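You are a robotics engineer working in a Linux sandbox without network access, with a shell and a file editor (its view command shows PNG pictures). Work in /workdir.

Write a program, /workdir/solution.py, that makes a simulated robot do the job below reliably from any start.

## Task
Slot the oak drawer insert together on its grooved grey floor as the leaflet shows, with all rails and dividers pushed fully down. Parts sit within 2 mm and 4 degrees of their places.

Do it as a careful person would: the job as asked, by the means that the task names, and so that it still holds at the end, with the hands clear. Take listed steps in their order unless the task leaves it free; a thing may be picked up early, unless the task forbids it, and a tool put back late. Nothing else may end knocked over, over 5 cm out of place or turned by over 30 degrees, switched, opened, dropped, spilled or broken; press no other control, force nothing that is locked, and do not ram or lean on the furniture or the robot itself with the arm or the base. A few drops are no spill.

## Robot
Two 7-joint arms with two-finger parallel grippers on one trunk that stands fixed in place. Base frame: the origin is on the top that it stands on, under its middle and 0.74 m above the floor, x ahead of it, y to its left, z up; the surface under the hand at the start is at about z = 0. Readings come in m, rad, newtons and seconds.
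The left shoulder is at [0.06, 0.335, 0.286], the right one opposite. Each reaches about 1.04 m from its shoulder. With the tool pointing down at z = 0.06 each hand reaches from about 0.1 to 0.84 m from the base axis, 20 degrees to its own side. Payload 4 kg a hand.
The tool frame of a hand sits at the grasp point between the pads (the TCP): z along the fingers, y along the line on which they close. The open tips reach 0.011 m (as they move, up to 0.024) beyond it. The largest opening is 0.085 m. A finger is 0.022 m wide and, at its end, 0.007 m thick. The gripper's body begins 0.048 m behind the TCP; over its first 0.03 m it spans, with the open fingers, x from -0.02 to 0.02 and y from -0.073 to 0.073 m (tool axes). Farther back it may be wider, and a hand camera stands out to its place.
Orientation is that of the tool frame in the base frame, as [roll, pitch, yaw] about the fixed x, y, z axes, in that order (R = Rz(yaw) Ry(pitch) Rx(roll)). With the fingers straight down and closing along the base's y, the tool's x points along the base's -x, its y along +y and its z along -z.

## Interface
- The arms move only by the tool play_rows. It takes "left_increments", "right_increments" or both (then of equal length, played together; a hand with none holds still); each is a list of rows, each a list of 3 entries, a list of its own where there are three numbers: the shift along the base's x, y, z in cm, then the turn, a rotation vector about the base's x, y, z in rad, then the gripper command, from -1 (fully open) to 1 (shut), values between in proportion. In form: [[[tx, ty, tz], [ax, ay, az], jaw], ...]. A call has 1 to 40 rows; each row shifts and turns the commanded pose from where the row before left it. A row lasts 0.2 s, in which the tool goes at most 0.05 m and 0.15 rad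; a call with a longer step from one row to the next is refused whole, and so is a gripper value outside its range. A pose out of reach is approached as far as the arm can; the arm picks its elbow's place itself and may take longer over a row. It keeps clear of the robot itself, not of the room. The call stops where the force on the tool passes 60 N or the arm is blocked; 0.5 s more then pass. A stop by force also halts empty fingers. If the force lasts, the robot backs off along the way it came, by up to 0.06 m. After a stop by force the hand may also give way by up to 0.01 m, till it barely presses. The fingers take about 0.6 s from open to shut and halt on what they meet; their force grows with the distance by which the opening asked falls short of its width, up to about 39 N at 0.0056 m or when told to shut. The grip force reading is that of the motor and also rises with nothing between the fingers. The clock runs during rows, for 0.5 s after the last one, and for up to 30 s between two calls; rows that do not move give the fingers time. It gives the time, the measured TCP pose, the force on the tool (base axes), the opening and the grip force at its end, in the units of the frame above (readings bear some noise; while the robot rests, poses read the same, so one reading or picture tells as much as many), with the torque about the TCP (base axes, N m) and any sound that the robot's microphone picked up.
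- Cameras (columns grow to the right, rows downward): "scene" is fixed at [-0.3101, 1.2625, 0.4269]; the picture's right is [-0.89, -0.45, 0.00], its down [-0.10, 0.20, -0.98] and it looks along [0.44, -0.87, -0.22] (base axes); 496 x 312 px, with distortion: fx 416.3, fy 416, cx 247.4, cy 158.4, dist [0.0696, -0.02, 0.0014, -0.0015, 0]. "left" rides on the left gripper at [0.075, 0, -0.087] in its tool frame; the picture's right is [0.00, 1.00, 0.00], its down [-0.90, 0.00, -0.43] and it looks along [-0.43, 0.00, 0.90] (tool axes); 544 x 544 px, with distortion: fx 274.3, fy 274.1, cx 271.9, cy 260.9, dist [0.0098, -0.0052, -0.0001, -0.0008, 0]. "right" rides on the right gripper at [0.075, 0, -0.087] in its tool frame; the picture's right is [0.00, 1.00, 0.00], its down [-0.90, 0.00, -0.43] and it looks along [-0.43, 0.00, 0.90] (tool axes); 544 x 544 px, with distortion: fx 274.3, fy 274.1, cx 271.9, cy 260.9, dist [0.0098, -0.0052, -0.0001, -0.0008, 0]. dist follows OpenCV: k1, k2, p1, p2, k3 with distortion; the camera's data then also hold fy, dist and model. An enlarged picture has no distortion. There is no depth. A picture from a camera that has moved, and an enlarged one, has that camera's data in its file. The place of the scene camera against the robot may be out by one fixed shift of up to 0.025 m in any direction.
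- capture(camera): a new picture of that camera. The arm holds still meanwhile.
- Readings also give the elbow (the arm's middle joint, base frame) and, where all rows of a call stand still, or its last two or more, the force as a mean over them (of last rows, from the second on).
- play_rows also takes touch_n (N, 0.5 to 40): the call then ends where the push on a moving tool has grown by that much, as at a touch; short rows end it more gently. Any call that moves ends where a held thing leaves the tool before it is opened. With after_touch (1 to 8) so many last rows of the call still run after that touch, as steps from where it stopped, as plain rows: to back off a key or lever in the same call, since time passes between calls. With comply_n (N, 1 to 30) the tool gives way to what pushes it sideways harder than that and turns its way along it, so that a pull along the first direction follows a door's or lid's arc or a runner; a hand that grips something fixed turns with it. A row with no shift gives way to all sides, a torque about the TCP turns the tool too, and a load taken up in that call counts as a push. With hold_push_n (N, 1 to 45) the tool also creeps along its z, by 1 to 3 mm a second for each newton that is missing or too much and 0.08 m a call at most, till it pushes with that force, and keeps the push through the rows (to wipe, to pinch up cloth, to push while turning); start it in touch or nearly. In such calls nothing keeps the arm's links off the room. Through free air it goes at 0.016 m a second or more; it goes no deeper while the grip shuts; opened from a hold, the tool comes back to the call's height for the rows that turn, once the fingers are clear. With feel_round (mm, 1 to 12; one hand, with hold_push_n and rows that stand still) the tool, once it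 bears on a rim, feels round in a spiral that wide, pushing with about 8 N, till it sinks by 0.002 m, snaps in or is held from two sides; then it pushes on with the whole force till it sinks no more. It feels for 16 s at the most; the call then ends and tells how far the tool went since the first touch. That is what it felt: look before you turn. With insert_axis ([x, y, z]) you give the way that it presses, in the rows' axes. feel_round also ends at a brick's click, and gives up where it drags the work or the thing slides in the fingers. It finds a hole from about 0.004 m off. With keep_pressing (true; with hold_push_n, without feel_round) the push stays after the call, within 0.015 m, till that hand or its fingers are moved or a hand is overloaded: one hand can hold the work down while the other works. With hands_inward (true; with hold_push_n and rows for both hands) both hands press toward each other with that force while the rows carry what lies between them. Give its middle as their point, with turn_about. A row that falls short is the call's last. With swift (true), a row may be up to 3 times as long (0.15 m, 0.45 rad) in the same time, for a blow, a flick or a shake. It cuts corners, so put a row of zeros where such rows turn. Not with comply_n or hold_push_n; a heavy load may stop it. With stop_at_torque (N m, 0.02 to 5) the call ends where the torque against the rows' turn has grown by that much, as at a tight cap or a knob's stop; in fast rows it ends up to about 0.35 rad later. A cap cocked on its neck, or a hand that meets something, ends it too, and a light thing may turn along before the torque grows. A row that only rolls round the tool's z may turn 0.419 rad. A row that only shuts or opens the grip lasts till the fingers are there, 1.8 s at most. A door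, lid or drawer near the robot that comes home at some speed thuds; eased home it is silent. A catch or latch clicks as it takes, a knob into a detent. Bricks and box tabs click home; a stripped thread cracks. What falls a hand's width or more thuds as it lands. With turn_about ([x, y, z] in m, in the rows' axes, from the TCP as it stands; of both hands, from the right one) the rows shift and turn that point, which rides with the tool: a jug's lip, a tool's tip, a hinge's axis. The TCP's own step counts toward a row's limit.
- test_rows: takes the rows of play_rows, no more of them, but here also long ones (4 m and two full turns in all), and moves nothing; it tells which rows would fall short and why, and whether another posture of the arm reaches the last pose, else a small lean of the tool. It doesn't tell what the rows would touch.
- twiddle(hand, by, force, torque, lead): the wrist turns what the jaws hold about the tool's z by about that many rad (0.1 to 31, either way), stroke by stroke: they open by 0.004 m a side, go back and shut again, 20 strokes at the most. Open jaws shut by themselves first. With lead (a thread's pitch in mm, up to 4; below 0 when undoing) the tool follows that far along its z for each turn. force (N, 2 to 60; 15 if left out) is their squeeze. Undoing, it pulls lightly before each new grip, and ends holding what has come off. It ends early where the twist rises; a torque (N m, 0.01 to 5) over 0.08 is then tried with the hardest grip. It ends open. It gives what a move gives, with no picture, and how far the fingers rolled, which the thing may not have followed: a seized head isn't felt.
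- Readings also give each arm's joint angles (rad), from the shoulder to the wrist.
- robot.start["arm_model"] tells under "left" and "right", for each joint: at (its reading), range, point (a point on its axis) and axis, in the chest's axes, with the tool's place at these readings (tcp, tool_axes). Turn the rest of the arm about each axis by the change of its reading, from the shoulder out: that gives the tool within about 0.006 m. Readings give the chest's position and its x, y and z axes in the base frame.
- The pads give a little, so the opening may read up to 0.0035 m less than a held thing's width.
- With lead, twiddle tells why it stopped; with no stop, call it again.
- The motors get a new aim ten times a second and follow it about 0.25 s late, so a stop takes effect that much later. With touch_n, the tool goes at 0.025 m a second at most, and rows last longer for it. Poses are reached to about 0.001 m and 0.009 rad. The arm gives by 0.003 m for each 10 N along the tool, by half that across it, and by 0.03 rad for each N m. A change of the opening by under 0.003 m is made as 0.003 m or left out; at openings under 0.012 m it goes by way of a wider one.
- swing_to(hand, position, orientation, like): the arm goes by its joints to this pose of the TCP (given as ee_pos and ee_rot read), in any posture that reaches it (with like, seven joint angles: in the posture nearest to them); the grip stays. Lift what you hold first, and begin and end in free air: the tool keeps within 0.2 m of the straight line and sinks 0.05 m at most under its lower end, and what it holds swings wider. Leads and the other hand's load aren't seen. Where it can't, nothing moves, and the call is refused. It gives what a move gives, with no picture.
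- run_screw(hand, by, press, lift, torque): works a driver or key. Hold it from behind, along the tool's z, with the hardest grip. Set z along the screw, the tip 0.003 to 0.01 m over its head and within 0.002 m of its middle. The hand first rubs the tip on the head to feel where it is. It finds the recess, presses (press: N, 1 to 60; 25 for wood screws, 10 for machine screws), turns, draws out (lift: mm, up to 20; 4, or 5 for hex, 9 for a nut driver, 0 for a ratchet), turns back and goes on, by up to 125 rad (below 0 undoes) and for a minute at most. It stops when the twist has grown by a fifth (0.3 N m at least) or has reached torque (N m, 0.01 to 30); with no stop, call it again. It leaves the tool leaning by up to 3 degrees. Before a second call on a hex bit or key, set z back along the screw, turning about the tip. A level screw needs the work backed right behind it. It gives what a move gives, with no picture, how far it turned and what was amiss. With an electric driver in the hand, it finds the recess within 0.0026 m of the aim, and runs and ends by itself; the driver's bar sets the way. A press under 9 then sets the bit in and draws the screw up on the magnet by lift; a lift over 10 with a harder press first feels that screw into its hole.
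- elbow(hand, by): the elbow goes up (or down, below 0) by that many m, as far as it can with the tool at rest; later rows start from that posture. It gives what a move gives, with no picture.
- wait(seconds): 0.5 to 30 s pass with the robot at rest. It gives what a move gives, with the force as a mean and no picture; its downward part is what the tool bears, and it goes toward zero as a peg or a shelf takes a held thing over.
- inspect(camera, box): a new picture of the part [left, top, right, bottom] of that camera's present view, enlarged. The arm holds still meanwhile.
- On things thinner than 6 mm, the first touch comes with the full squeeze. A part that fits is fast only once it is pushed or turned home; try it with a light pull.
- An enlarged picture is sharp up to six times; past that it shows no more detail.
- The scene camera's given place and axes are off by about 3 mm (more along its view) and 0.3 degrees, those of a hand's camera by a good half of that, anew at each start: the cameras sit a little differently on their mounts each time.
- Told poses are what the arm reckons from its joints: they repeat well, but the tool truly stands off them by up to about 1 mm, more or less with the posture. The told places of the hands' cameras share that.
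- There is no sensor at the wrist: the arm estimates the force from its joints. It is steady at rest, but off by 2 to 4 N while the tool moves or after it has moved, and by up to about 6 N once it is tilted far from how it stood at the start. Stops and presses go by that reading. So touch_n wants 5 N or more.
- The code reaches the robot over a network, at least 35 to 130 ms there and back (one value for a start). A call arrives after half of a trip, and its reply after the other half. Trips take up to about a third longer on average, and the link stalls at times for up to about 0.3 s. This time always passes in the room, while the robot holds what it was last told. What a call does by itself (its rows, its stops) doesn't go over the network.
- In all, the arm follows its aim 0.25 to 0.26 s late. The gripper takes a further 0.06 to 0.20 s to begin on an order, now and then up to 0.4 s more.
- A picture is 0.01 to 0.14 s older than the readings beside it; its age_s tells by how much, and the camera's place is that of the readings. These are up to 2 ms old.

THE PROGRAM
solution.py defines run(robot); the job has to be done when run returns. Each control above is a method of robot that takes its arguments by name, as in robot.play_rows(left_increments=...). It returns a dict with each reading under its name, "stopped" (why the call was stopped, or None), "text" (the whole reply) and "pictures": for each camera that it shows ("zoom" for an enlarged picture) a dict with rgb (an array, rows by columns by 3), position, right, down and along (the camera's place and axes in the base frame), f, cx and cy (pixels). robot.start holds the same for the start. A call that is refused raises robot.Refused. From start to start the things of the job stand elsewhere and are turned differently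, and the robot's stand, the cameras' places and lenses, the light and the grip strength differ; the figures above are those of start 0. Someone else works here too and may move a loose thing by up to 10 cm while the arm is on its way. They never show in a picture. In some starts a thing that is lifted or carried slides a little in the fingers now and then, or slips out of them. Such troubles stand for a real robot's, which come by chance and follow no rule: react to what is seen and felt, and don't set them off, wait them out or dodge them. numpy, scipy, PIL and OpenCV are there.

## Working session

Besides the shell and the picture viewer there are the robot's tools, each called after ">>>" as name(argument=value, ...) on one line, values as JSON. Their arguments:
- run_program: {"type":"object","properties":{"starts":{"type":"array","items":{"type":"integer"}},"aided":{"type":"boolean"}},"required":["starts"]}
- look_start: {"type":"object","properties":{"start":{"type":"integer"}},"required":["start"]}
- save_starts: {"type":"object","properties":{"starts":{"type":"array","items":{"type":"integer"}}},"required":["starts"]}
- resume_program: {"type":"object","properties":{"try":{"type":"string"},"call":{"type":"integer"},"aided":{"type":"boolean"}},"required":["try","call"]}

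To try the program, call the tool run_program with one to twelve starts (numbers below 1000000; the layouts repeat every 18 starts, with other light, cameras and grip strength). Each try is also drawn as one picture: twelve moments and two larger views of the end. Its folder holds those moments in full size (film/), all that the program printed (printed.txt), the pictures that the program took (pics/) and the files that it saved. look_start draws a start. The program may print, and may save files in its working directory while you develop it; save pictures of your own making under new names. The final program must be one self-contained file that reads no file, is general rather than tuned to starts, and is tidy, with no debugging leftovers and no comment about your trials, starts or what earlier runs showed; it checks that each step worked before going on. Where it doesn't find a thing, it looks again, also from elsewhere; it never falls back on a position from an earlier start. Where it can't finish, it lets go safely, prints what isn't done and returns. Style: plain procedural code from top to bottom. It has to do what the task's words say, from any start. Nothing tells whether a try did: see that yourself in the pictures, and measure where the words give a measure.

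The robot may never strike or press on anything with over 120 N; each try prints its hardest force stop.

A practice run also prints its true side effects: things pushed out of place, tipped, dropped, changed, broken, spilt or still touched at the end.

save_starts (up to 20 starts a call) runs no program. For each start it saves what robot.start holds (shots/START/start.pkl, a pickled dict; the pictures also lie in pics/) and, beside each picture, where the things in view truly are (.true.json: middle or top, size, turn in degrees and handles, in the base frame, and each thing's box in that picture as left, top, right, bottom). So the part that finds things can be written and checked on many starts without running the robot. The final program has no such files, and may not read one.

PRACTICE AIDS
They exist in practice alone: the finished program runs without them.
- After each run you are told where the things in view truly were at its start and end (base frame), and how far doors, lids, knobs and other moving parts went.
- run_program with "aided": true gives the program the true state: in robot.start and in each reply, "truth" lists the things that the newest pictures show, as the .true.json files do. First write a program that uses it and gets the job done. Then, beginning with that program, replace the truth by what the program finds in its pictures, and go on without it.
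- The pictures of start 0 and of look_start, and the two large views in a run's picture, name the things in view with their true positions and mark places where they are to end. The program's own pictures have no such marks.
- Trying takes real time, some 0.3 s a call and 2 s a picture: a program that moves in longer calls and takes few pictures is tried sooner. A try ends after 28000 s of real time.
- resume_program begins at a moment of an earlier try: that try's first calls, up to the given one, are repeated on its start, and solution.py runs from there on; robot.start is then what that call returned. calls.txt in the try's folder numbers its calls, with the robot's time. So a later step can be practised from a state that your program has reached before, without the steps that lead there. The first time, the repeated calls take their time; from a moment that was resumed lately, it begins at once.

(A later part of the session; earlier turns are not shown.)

View /tmp/m.png

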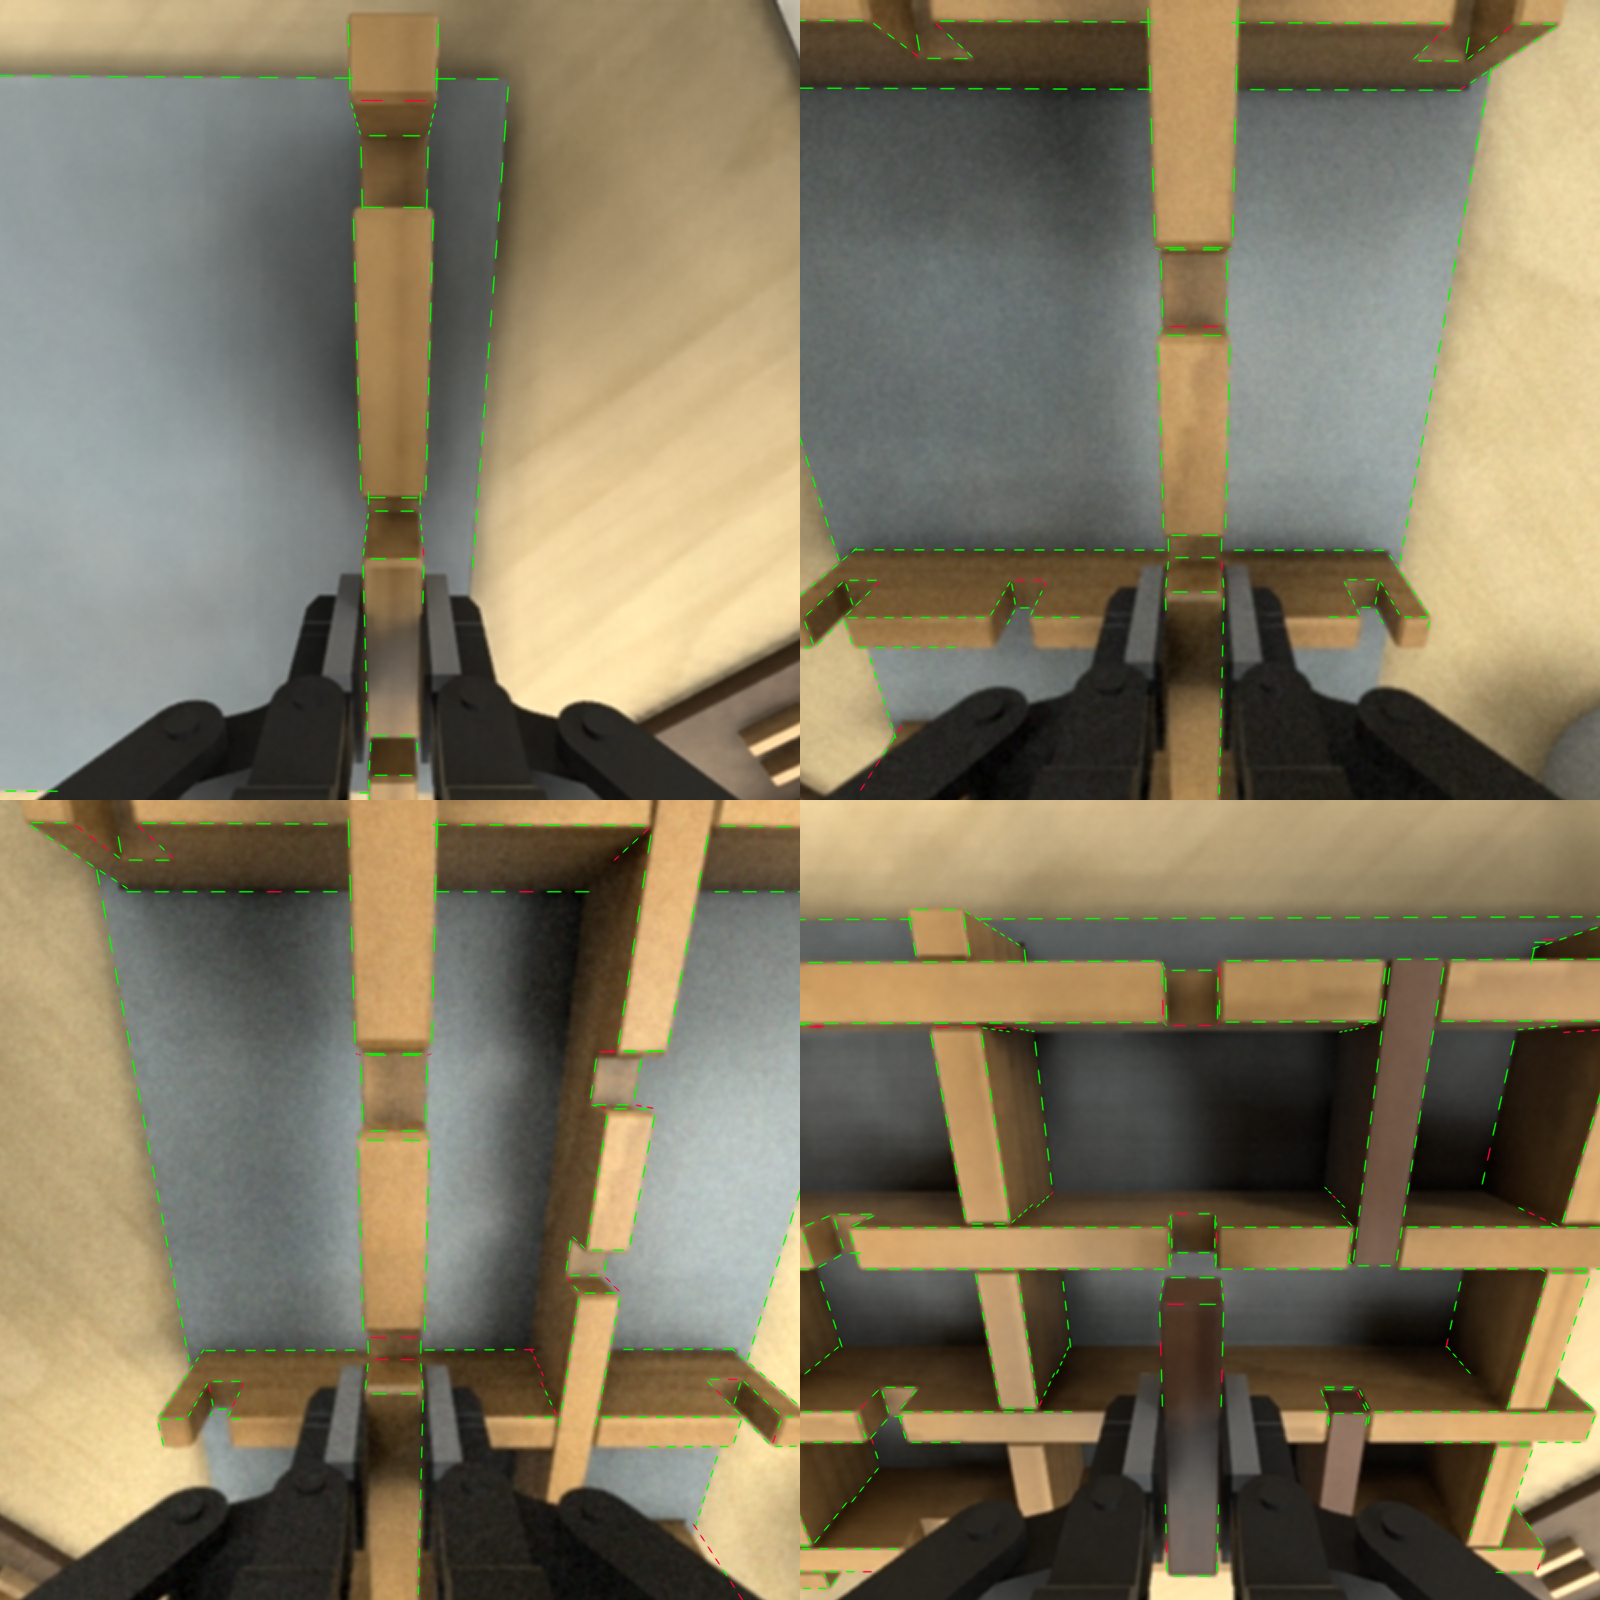

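```bash
cd /workdir; ls; ls dev src runs | head -100; wc -l src/*.py
```

```text
dev
pics
runs
shots
solution.py
src
start0
summ.py
dev:
build.py
collect.py
devhead.py
devtail.py
ex1.py
ex2.py
ex3.py
exA.py
kin_test.py
lib.py
mini.py
mont.py
t1.py
t2.py
t3.py
t4.py
tools.py

runs:
002_start0
003_start14
004_start10
005_start0
006_start0
007_start0
007_start1
007_start10
007_start13
007_start17
007_start2
007_start4
007_start7
007_start8
008_start11
008_start12
008_start14
008_start15
008_start16
008_start3
008_start5
008_start6
008_start9
009_start3
009_start6

src:
00_head.py
10_geom.py
20_arm.py
30_shapes.py
40_view.py
45_fit.py
50_find.py
60_move.py
65_survey.py
   15 src/00_head.py
   41 src/10_geom.py
   75 src/20_arm.py
  154 src/30_shapes.py
  127 src/40_view.py
   74 src/45_fit.py
  221 src/50_find.py
  131 src/60_move.py
   36 src/65_survey.py
  874 total
```

```bash
cd /workdir; cat src/00_head.py src/10_geom.py src/20_arm.py src/30_shapes.py
```

```text
"""Slots the oak drawer insert together on its grooved floor, in the leaflet's order.

Lengths are in metres. A pose is a 4 x 4 matrix in the base frame. A part's own
frame has x along its length, y through its thickness and z toward its top edge.
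"""
import functools
import itertools

import cv2
import numpy as np
from scipy.spatial.transform import Rotation

HANDS = ("left", "right")
OTHER = {"left": "right", "right": "left"}
X, Y, Z = np.eye(3)


# ---------------------------------------------------------------- poses

def pose(position=(0, 0, 0), turn=(0, 0, 0)):
    """A pose from a position and a rotation vector or matrix."""
    turn = np.asarray(turn, float)
    out = np.eye(4)
    out[:3, :3] = turn if turn.ndim == 2 else cv2.Rodrigues(turn)[0]
    out[:3, 3] = position
    return out


def inverse(frame):
    return pose(-frame[:3, :3].T @ frame[:3, 3], frame[:3, :3].T)


def carry(frame, points):
    return points @ frame[:3, :3].T + frame[:3, 3]


def raised(frame, height):
    return pose(Z * height) @ frame


def unit(vectors):
    return vectors / np.maximum(np.linalg.norm(vectors, axis=-1, keepdims=True), 1e-12)


def turn_between(start, end):
    return Rotation.from_matrix(end[:3, :3] @ start[:3, :3].T).as_rotvec()


def apart(first, second):
    """Distance and angle between two poses."""
    return (np.linalg.norm(first[:3, 3] - second[:3, 3]),
            np.linalg.norm(turn_between(first, second)))


def wrapped(angle):
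    return (angle + np.pi) % (2 * np.pi) - np.pi


# ---------------------------------------------------------------- arm kinematics

def chain(arm, joints):
    """Tool poses, joint points and joint axes for rows of joint angles."""
    count = len(joints)
    turn = np.tile(np.eye(3), (count, 1, 1))
    shift = np.zeros((count, 3))
    points, axes = [], []
    for k in range(7):
        points.append(turn @ arm["point"][k] + shift)
        axes.append(turn @ arm["axis"][k])
        step = Rotation.from_rotvec(np.outer(joints[:, k] - arm["at"][k], arm["axis"][k]))
        turn = turn @ step.as_matrix()
        shift = points[-1] - turn @ arm["point"][k]
    tools = np.tile(np.eye(4), (count, 1, 1))
    tools[:, :3, :3] = turn @ arm["tool"][:3, :3]
    tools[:, :3, 3] = turn @ arm["tool"][:3, 3] + shift
    return tools, np.stack(points, 1), np.stack(axes, 1)


def read_arm(start, hand):
    """The arm's model in the base frame, restated with all joints at zero."""
    told = start["arm_model"][hand]
    chest = pose(start["chest position"], np.array(start["chest axes"]).T)
    arm = {"at": np.array(told["at"]), "point": carry(chest, np.array(told["point"])),
           "axis": unit(np.array(told["axis"])) @ chest[:3, :3].T,
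           "tool": chest @ pose(told["tcp"], Rotation.from_matrix(
               np.array(told["tool_axes"]).T).as_matrix())}
    tools, points, axes = chain(arm, np.zeros((1, 7)))
    return {"at": np.zeros(7), "point": points[0], "axis": axes[0], "tool": tools[0],
            "range": np.array(told["range"])}


def settle_joints(arm, tools, joints, weights, rounds=8):
    """Moves joint angles until they give the tool poses; also tells which did."""
    for _ in range(rounds):
        now, points, axes = chain(arm, joints)
        twist = Rotation.from_matrix(tools[:, :3, :3] @ now[:, :3, :3].transpose(0, 2, 1))
        miss = np.hstack([tools[:, :3, 3] - now[:, :3, 3], 0.3 * twist.as_rotvec()])
        rates = np.concatenate([np.cross(axes, now[:, None, :3, 3] - points), 0.3 * axes], 2)
        rates = rates * weights[:, None]
        gram = rates.transpose(0, 2, 1) @ rates + 1e-5 * np.eye(6)
        step = (rates @ np.linalg.solve(gram, miss[..., None]))[..., 0] * weights
        joints = joints + np.clip(step, -0.3, 0.3)
    return joints, np.linalg.norm(miss, axis=1) < 0.001


def joint_room(arm, joints):
    """How far the joints stay from their stops and from a stretched elbow or wrist, in rad."""
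    room = np.minimum(joints - arm["range"][:, 0], arm["range"][:, 1] - joints)
    return np.minimum(room.min(1), np.minimum(joints[:, 3] - 0.35, joints[:, 5] - 0.15))


def postures(arm, tools):
    """Elbow-up joint angles for tool poses, with their room (below 0: out of reach)."""
    tools = np.asarray(tools)
    point, axis = arm["point"], arm["axis"]
    upper, fore = point[3, 2] - point[1, 2], point[5, 2] - point[3, 2]
    wrist = tools[:, :3, 3] - tools[:, :3, 2] * (arm["tool"][2, 3] - point[5, 2]) - point[1]
    span = np.clip(np.linalg.norm(wrist, axis=1), 0.15, upper + fore - 0.002)
    joints = np.zeros((len(tools), 7))
    joints[:, 0] = np.arctan2(wrist[:, 1], wrist[:, 0]) * np.sign(axis[0, 2])
    joints[:, 1] = (np.arctan2(np.hypot(wrist[:, 0], wrist[:, 1]), wrist[:, 2])
                    - np.arccos((upper ** 2 + span ** 2 - fore ** 2) / (2 * upper * span)))
    joints[:, 3] = np.arccos((span ** 2 - upper ** 2 - fore ** 2) / (2 * upper * fore))
    home = arm["tool"][:3, :3]
    rest = home @ chain(arm, joints)[0][:, :3, :3].transpose(0, 2, 1) @ tools[:, :3, :3] @ home.T
    joints[:, 4] = np.arctan2(rest[:, 1, 2], rest[:, 0, 2]) * np.sign(axis[4, 2])
    joints[:, 5] = np.arccos(np.clip(rest[:, 2, 2], -1, 1))
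    joints[:, 6] = np.arctan2(rest[:, 2, 1], -rest[:, 2, 0]) * np.sign(axis[6, 2])
    joints, met = settle_joints(arm, tools, joints, np.array([1, 1, 0, 1, 1, 1, 1.0]))
    joints = wrapped(joints)
    return joints, np.where(met, joint_room(arm, joints), -1.0)


# ---------------------------------------------------------------- shapes

def inside(boxes, points):
    points = points[..., None, :]
    return ((points > boxes[:, 0]) & (points < boxes[:, 1])).all(-1).any(-1)


def box_distance(boxes, points):
    """Distance from each point to the nearest box, below 0 within one."""
    beyond = np.maximum(boxes[:, 0] - points[..., None, :], points[..., None, :] - boxes[:, 1])
    outer = np.sqrt((np.maximum(beyond, 0) ** 2).sum(-1))
    return (outer + np.minimum(beyond.max(-1), 0)).min(-1)


def edges_of(boxes, step):
    """Short pieces of all edges of a solid, each with the normals of its two faces."""
    ticks = [np.unique(boxes[..., axis].round(6)) for axis in range(3)]
    signs = np.array([[1, 1], [1, -1], [-1, 1], [-1, -1]])
    found = {key: [] for key in ("point", "along", "faces", "convex", "length")}
    for axis in range(3):
        order = np.roll([0, 1, 2], -axis)
        along, across = np.eye(3)[axis], np.eye(3)[order[1:]]
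        cuts = np.unique(np.concatenate(
            [np.linspace(low, high, max(1, round((high - low) / step)) + 1)
             for low, high in zip(ticks[axis], ticks[axis][1:])]))
        piece, first, second = (grid.ravel() for grid in np.meshgrid(
            np.arange(len(cuts) - 1), ticks[order[1]], ticks[order[2]]))
        points = np.outer((cuts[piece] + cuts[piece + 1]) / 2, along) + np.c_[first, second] @ across
        solid = inside(boxes, points[:, None] + 1e-5 * signs @ across)
        keep = solid.sum(1) % 2 == 1
        found["point"].append(points[keep])
        found["along"].append(np.tile(along, (keep.sum(), 1)))
        found["faces"].append(-(solid[keep] @ signs)[..., None] * across)
        found["convex"].append(solid[keep].sum(1) == 1)
        found["length"].append(np.diff(cuts)[piece[keep]])
    return {key: np.concatenate(values) for key, values in found.items()}


def shape_of(spans, step=6):
    """A solid from boxes given as (x from, x to, y from, y to, z from, z to) in mm."""
    boxes = np.array(spans, float).reshape(-1, 3, 2).transpose(0, 2, 1) / 1000
    bounds = np.array([boxes[:, 0].min(0), boxes[:, 1].max(0)])
    return {"boxes": boxes, "bounds": bounds, "half": (bounds[1] - bounds[0]) / 2,
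            "fine": edges_of(boxes, step / 1000), "coarse": edges_of(boxes, 2.5 * step / 1000)}


def strip(length, height, notches):
    """A 12 mm strip with notches (middle, width, depth); a depth below 0 cuts from beneath."""
    spans, done, top = [], -length / 2, height / 2
    for middle, width, depth in sorted(notches):
        spans.append((done, middle - width / 2, -6, 6, -top, top))
        done = middle + width / 2
        spans.append((done - width, done, -6, 6, -top - min(depth, 0), top - max(depth, 0)))
    spans.append((done, length / 2, -6, 6, -top, top))
    return shape_of([span for span in spans if span[1] - span[0] > 0.01])


def grooved_floor():
    walls = [-150] + [x + side * 6.6 for x in GROOVES for side in (-1, 1)] + [150]
    lands = [(low, high, -106.7, 106.7, 2, 6) for low, high in zip(walls[::2], walls[1::2])]
    return shape_of([(-150, 150, -112, 112, -6, 2), (-150, 150, -112, -106.7, 2, 6),
                     (-150, 150, 106.7, 112, 2, 6)] + lands, 8)


def rack(slots):
    lugs = [(x - 12, x + 12, y + side - 3, y + side + 3, 9, 17)
            for x, y in slots for side in (-10, 10)]
    return shape_of([(-160, 160, -105, 105, 0, 9)] + lugs, 10)


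GROOVES = (-125, 35, 125)
SHAPES = {
    "cross rail": strip(212, 49, [(x, 13, 23) for x in (-90, -30, 30, 90)]),
    "long rail": strip(296, 45, [(x, 13, -23) for x in GROOVES]
                       + [(x, 13, 14.4) for x in (-70, -20, 80)]),
    "divider": strip(72, 45, [(x, 12.6, -31) for x in (-29.7, 29.7)]),
    "floor": grooved_floor(),
    "long rack": rack(itertools.product((-100, 100), (-75, -25, 25, 75))),
    "cross rack": rack([(-116, -75)] + list(itertools.product((-116, -15, 105), (-25, 25, 75)))),
    "leaflet": shape_of([(-210, 210, 0, 3, 0, 297)], 10),
    "stand": shape_of([(-215, 215, 3, 200, -100, 297)], 40),
    "wall": shape_of([(-500, 500, 190, 300, 0, 440)], 100),
    "trunk": shape_of([(-60, 50, -50, 50, 0, 300), (10, 110, 285, 385, 0, 330),
                       (10, 110, -385, -285, 0, 330)], 40),
}
PARTS = ("cross rail", "long rail", "divider")
LEAFLET_LEAN = 0.49

MOUNT_GIVE = np.array([0.0015] * 3 + [0.003] * 3)
VIEW_GIVE = np.array([0.0005] * 3 + [0.002] * 3)
FREE = np.array([0.01] * 3 + [0.2] * 3)
LEVEL = np.array([0.01, 0.01, 0.0001, 0.0003, 0.0003, 0.1])
STANDING = np.array([0.01, 0.004, 0.002, 0.01, 0.02, 0.02])


def thing_of(kind, frame):
    give = FREE if kind in PARTS else STANDING if kind == "leaflet" else LEVEL
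    return {"kind": kind, "shape": SHAPES[kind], "frame": frame, "give": give}


def gap_to(thing, points):
    return box_distance(thing["shape"]["boxes"], carry(inverse(thing["frame"]), points))


def outline(thing):
    return carry(thing["frame"], thing["shape"]["fine"]["point"])


def overlap(first, second):
    """Whether two things claim the same room."""
    for one, other in ((first, second), (second, first)):
        edges = one["shape"]["fine"]
        core = carry(one["frame"], edges["point"] - 0.003 * edges["faces"].sum(1))
        if np.mean(gap_to(other, core) < -0.001) > 0.04:
            return True
    return False


def clearance(first, second):
    """The least distance between two things, below 0 where they cut into each other."""
    least = 0.05
    for one, other in ((first, second), (second, first)):
        edges = one["shape"]["fine"]
        points = carry(inverse(other["frame"]) @ one["frame"], edges["point"][edges["convex"]])
        points = points[box_distance(other["shape"]["bounds"][None], points) < least]
        if len(points):
            least = min(least, box_distance(other["shape"]["boxes"], points).min())
    return least


def tip_of(gap):
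    """How far the fingertips reach beyond the grasp point at this opening."""
    return np.sqrt(0.057 ** 2 - (gap / 2 - 0.0047) ** 2) - 0.033


@functools.cache
def hand_shape(gap_mm):
    inner, tip = gap_mm / 2, 1000 * tip_of(gap_mm / 1000)
    finger = [(-11, 11, inner, inner + thick, tip - top, tip - bottom)
              for thick, bottom, top in ((7.5, 0, 6), (13, 6, 14), (18, 14, 24), (24, 24, 35))]
    finger += [(-18, 18, inner, inner + 33, -47, tip - 35),
               (-18, 18, min(inner - 1, 12), inner, -47, tip - 44)]
    mirrored = [(a, b, -d, -c, e, f) for a, b, c, d, e, f in finger]
    wide = 64 + inner / 4.5
    return shape_of(finger + mirrored + [
        (-20, 20, -wide, wide, -90, -47), (-45, 45, -45, 45, -350, -90),
        (-57, -45, -18, 18, -120, -82), (45, 98, -45, 45, -180, -113),
        (62, 98, -22, 22, -113, -80)], 14)


def hand_at(tool, gap):
    return {"kind": "hand", "shape": hand_shape(round(gap * 1000)), "frame": tool}
```

```bash
cd /workdir; cat src/40_view.py src/45_fit.py
```

```text
# ---------------------------------------------------------------- pictures

def make_view(picture, hand, mount):
    """A picture with its camera's pose, corrected by what is known of the mount."""
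    axes = Rotation.from_matrix(np.array([picture[k] for k in ("right", "down", "along")]).T)
    image = cv2.GaussianBlur(np.float32(picture["rgb"]), (0, 0), 0.8)
    slope = np.linalg.norm(image[:, 1:] - image[:, :-1], axis=2) / (image[:, 1:].mean(2) + 60)
    return {"frame": pose(picture["position"], axes.as_matrix()) @ mount, "hand": hand,
            "f": picture["f"], "centre": np.array([picture["cx"], picture["cy"]]) - 0.5,
            "image": image, "grain": max(np.median(slope), 0.003), "own": np.zeros(6),
            "blocks": []}


def pixels(view, local):
    return local[..., :2] / np.maximum(local[..., 2:], 0.02) * view["f"] + view["centre"]


def in_picture(view, spots, border=3):
    return ((spots > border) & (spots < len(view["image"]) - 1 - border)).all(-1)


def heading(local, along):
    """Direction in the picture of edges given in camera axes; its length is their foreshortening."""
    return along[..., :2] - local[..., :2] * along[..., 2:] / np.maximum(local[..., 2:], 0.02)


def rays(view, spots):
    local = np.concatenate([(spots - view["centre"]) / view["f"], np.ones_like(spots[..., :1])], -1)
    return local @ view["frame"][:3, :3].T


def on_level(view, spots, height):
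    ray, eye = rays(view, spots), view["frame"][:3, 3]
    return eye + ray * ((height - eye[2]) / np.minimum(ray[..., 2], -0.05))[..., None]


def pierced(boxes, eye, points):
    """Whether the straight line from the eye to each point passes through one of the boxes."""
    way = points - eye
    cuts = (boxes - eye) / np.where(np.abs(way) < 1e-9, 1e-9, way)[:, None, None]
    enter, leave = cuts.min(2).max(2), cuts.max(2).min(2)
    return ((enter < leave) & (enter < 1) & (leave > 0)).any(1)


def hidden(view, points, things):
    """Which points lie behind one of the things or behind the robot's hand."""
    out = np.zeros(len(points), bool)
    for thing in things + view["blocks"]:
        back, shape = inverse(thing["frame"]), thing["shape"]
        eye, local = carry(back, view["frame"][:3, 3]), carry(back, points)
        near = np.flatnonzero(~out & pierced(shape["bounds"][None], eye, local))
        if len(near):
            out[near] = pierced(shape["boxes"], eye, local[near])
    return out


def seen_edges(view, thing, others):
    """Indices of the thing's edge pieces that this view shows."""
    edges = thing["shape"]["fine"]
    points = carry(thing["frame"], edges["point"] + 0.0001 * edges["faces"].sum(1))
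    local = carry(inverse(view["frame"]), points)
    index = np.flatnonzero(in_picture(view, pixels(view, local), 6) & (local[:, 2] > 0.03))
    return index[~hidden(view, points[index], [thing] + [o for o in others if o is not thing])]


def edge_maps(view):
    """For each of 12 directions, how near each pixel is to an edge that runs that way."""
    if "maps" in view:
        return view["maps"]
    image = view["image"]
    light = cv2.blur(image.mean(2), (5, 5)) + 60
    u, v = np.meshgrid(np.arange(-7, 8.0), np.arange(-7, 8.0))
    angles = np.arange(12) * np.pi / 12
    power = []
    for angle in angles:
        along, across = u * np.cos(angle) + v * np.sin(angle), v * np.cos(angle) - u * np.sin(angle)
        kernel = across * np.exp(-along ** 2 / 14 - across ** 2 / 1.3)
        slope = cv2.filter2D(image, -1, kernel / (kernel * across).sum())
        power.append(np.sqrt(cv2.transform(slope * slope, np.ones((1, 3)))) / light)
    power = np.array(power)
    way, best = power.argmax(0), power.max(0)
    u, v = np.meshgrid(*[np.arange(len(image), dtype=np.float32)] * 2)
    du, dv = np.float32(-np.sin(angles))[way], np.float32(np.cos(angles))[way]
    crest = np.all([best >= cv2.remap(best, u + s * du, v + s * dv, cv2.INTER_LINEAR)
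                    for s in (-1, 1)], 0)
    ridge = crest * best ** 2 / (best ** 2 + (2.5 * view["grain"]) ** 2)
    maps = []
    for k in range(12):
        layer = np.uint8(255 * ridge * np.array([1, 0.8] + [0] * 9 + [0.8])[(way - k) % 12])
        spread = layer
        for size, share in ((3, 0.9), (5, 0.55), (7, 0.2)):
            disc = cv2.getStructuringElement(cv2.MORPH_ELLIPSE, (size, size))
            spread = np.maximum(spread, np.uint8(cv2.dilate(layer, disc) * share))
        maps.append(spread)
    view["maps"] = np.array(maps)
    return view["maps"]


def edge_evidence(view, local, along):
    """How well edge pieces (camera axes) lie on edges of the picture, and how much each counts."""
    spots, way = pixels(view, local), heading(local, along)
    layer = np.rint(np.arctan2(way[..., 1], way[..., 0]) * (12 / np.pi)).astype(np.int32) % 12
    weight = in_picture(view, spots) * np.minimum(np.hypot(way[..., 0], way[..., 1]), 1)
    spots = np.clip(spots + 0.5, 0, len(view["image"]) - 1).astype(np.int32)
    return edge_maps(view)[layer, spots[..., 1], spots[..., 0]] / np.float32(255), weight


def edge_offsets(view, spots, way, reach):
    """Distance across each edge piece to the likeliest edge in the picture, and its clearness."""
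    steps = np.arange(-np.ceil(2 * reach) - 2, np.ceil(2 * reach) + 3)
    across = way[:, ::-1] * [-1, 1]
    grid = (spots[:, None, None] + steps[:, None] * across[:, None, None]
            + np.array([-2.4, -1.2, 0, 1.2, 2.4])[:, None, None] * way[:, None, None])
    grid = np.float32(grid.reshape(len(spots), -1, 2))
    colours = cv2.remap(view["image"], grid, None, cv2.INTER_LINEAR, borderMode=cv2.BORDER_REPLICATE)
    colours = colours.reshape(len(spots), 5, -1, 3).mean(1)
    slope = np.linalg.norm(colours[:, 2:] - colours[:, :-2], axis=2) / 2
    before, here, after = slope[:, :-2], slope[:, 1:-1], slope[:, 2:]
    crest = (here > before) & (here >= after)
    place = steps[2:-2] + (after - before) / np.maximum(2 * (2 * here - before - after), 1e-6) * crest
    contrast = crest * here / (colours[:, 2:-2].mean(2) + 60) / (2.5 * view["grain"])
    clear = contrast ** 2 / (contrast ** 2 + 1)
    pick = (clear * contrast ** 0.3 * np.exp(-0.5 * (place / reach) ** 2)).argmax(1)
    rows = np.arange(len(spots))
    return place[rows, pick], clear[rows, pick], across


# ---------------------------------------------------------------- fitting shapes to pictures

def nudge(step):
    return pose(step[:3], step[3:])


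def measure_edges(view, thing, index, reach):
    """Offsets (px) of the picture's edges from the thing's, with their rates of change."""
    edges = thing["shape"]["fine"]
    relative = inverse(view["frame"]) @ thing["frame"]
    local = carry(relative, edges["point"][index])
    way = heading(local, edges["along"][index] @ relative[:3, :3].T)
    offset, clear, across = edge_offsets(view, pixels(view, local), unit(way), reach)
    pull = np.c_[across, -(across * local[:, :2]).sum(1) / local[:, 2]] * view["f"] / local[:, 2:]
    own = pull @ relative[:3, :3]
    return {"offset": offset, "clear": clear,
            "length": edges["length"][index] * np.minimum(np.linalg.norm(way, axis=1), 1),
            "thing": np.c_[own, np.cross(edges["point"][index], own)],
            "view": -np.c_[pull, np.cross(local, pull)]}


def fit(views, things, others=(), reaches=(4, 3, 2, 1.5, 1, 1), slack=None, mounts=None):
    """Moves the things until their edges lie on those in the pictures.

    A thing's "give" (m and rad, own axes) tells how far it may be from where it stands. With
    slack the cameras' poses may give as well, and with mounts the hands' mounts are learnt."""
    scene = list(things) + [other for other in others if all(other is not t for t in things)]
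    gives = [thing["give"] for thing in things]
    gives += [np.full(6, 1e-7) if slack is None else slack] * len(views)
    gives += [np.full(6, 1e-7) if mounts is None else MOUNT_GIVE] * len(HANDS)
    stiffness = 1 / np.concatenate(gives) ** 2
    moved = np.zeros(len(stiffness))
    for turn, reach in enumerate(reaches):
        if turn % 3 == 0:
            shown = [[seen_edges(view, thing, scene) for thing in things] for view in views]
        terms = []
        for (v, view), (t, thing) in itertools.product(enumerate(views), enumerate(things)):
            if len(shown[v][t]):
                found = measure_edges(view, thing, shown[v][t], reach)
                blocks = [t, len(things) + v, len(things) + len(views) + HANDS.index(view["hand"])]
                columns = (6 * np.array(blocks)[:, None] + np.arange(6)).ravel()
                terms.append((found, columns, np.c_[found["thing"], found["view"], found["view"]]))
        step = np.zeros(len(stiffness))
        for _ in range(3):
            normal, right = np.diag(stiffness), -stiffness * moved
            for found, columns, rates in terms:
                miss = (found["offset"] - rates @ step[columns]) / (0.7 * reach)
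                weight = found["clear"] * found["length"] / 0.006 / reach ** 2 / (1 + miss ** 2) ** 2
                normal[np.ix_(columns, columns)] += rates.T @ (rates * weight[:, None])
                right[columns] += rates.T @ (weight * found["offset"])
            step = np.linalg.solve(normal, right)
        moved += step
        steps = step.reshape(-1, 6)
        for thing, change in zip(things, steps):
            thing["frame"] = thing["frame"] @ nudge(change)
        for view, change in zip(views, steps[len(things):]):
            view["frame"] = view["frame"] @ nudge(change + steps[HANDS.index(view["hand"]) - 2])
    if mounts is not None:
        for hand, change in zip(HANDS, moved.reshape(-1, 6)[-2:]):
            mounts[hand] = mounts[hand] @ nudge(change)


def match(views, thing, others=()):
    """The share of the thing's visible edges that the pictures bear out, and their length."""
    good = total = 0.0
    for view in views:
        index = seen_edges(view, thing, list(others))
        if len(index):
            found = measure_edges(view, thing, index, 1.2)
            good += found["length"] @ (found["clear"] * np.exp(-0.5 * (found["offset"] / 1.2) ** 2))
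            total += found["length"].sum()
    return good / max(total, 1e-6), total
```

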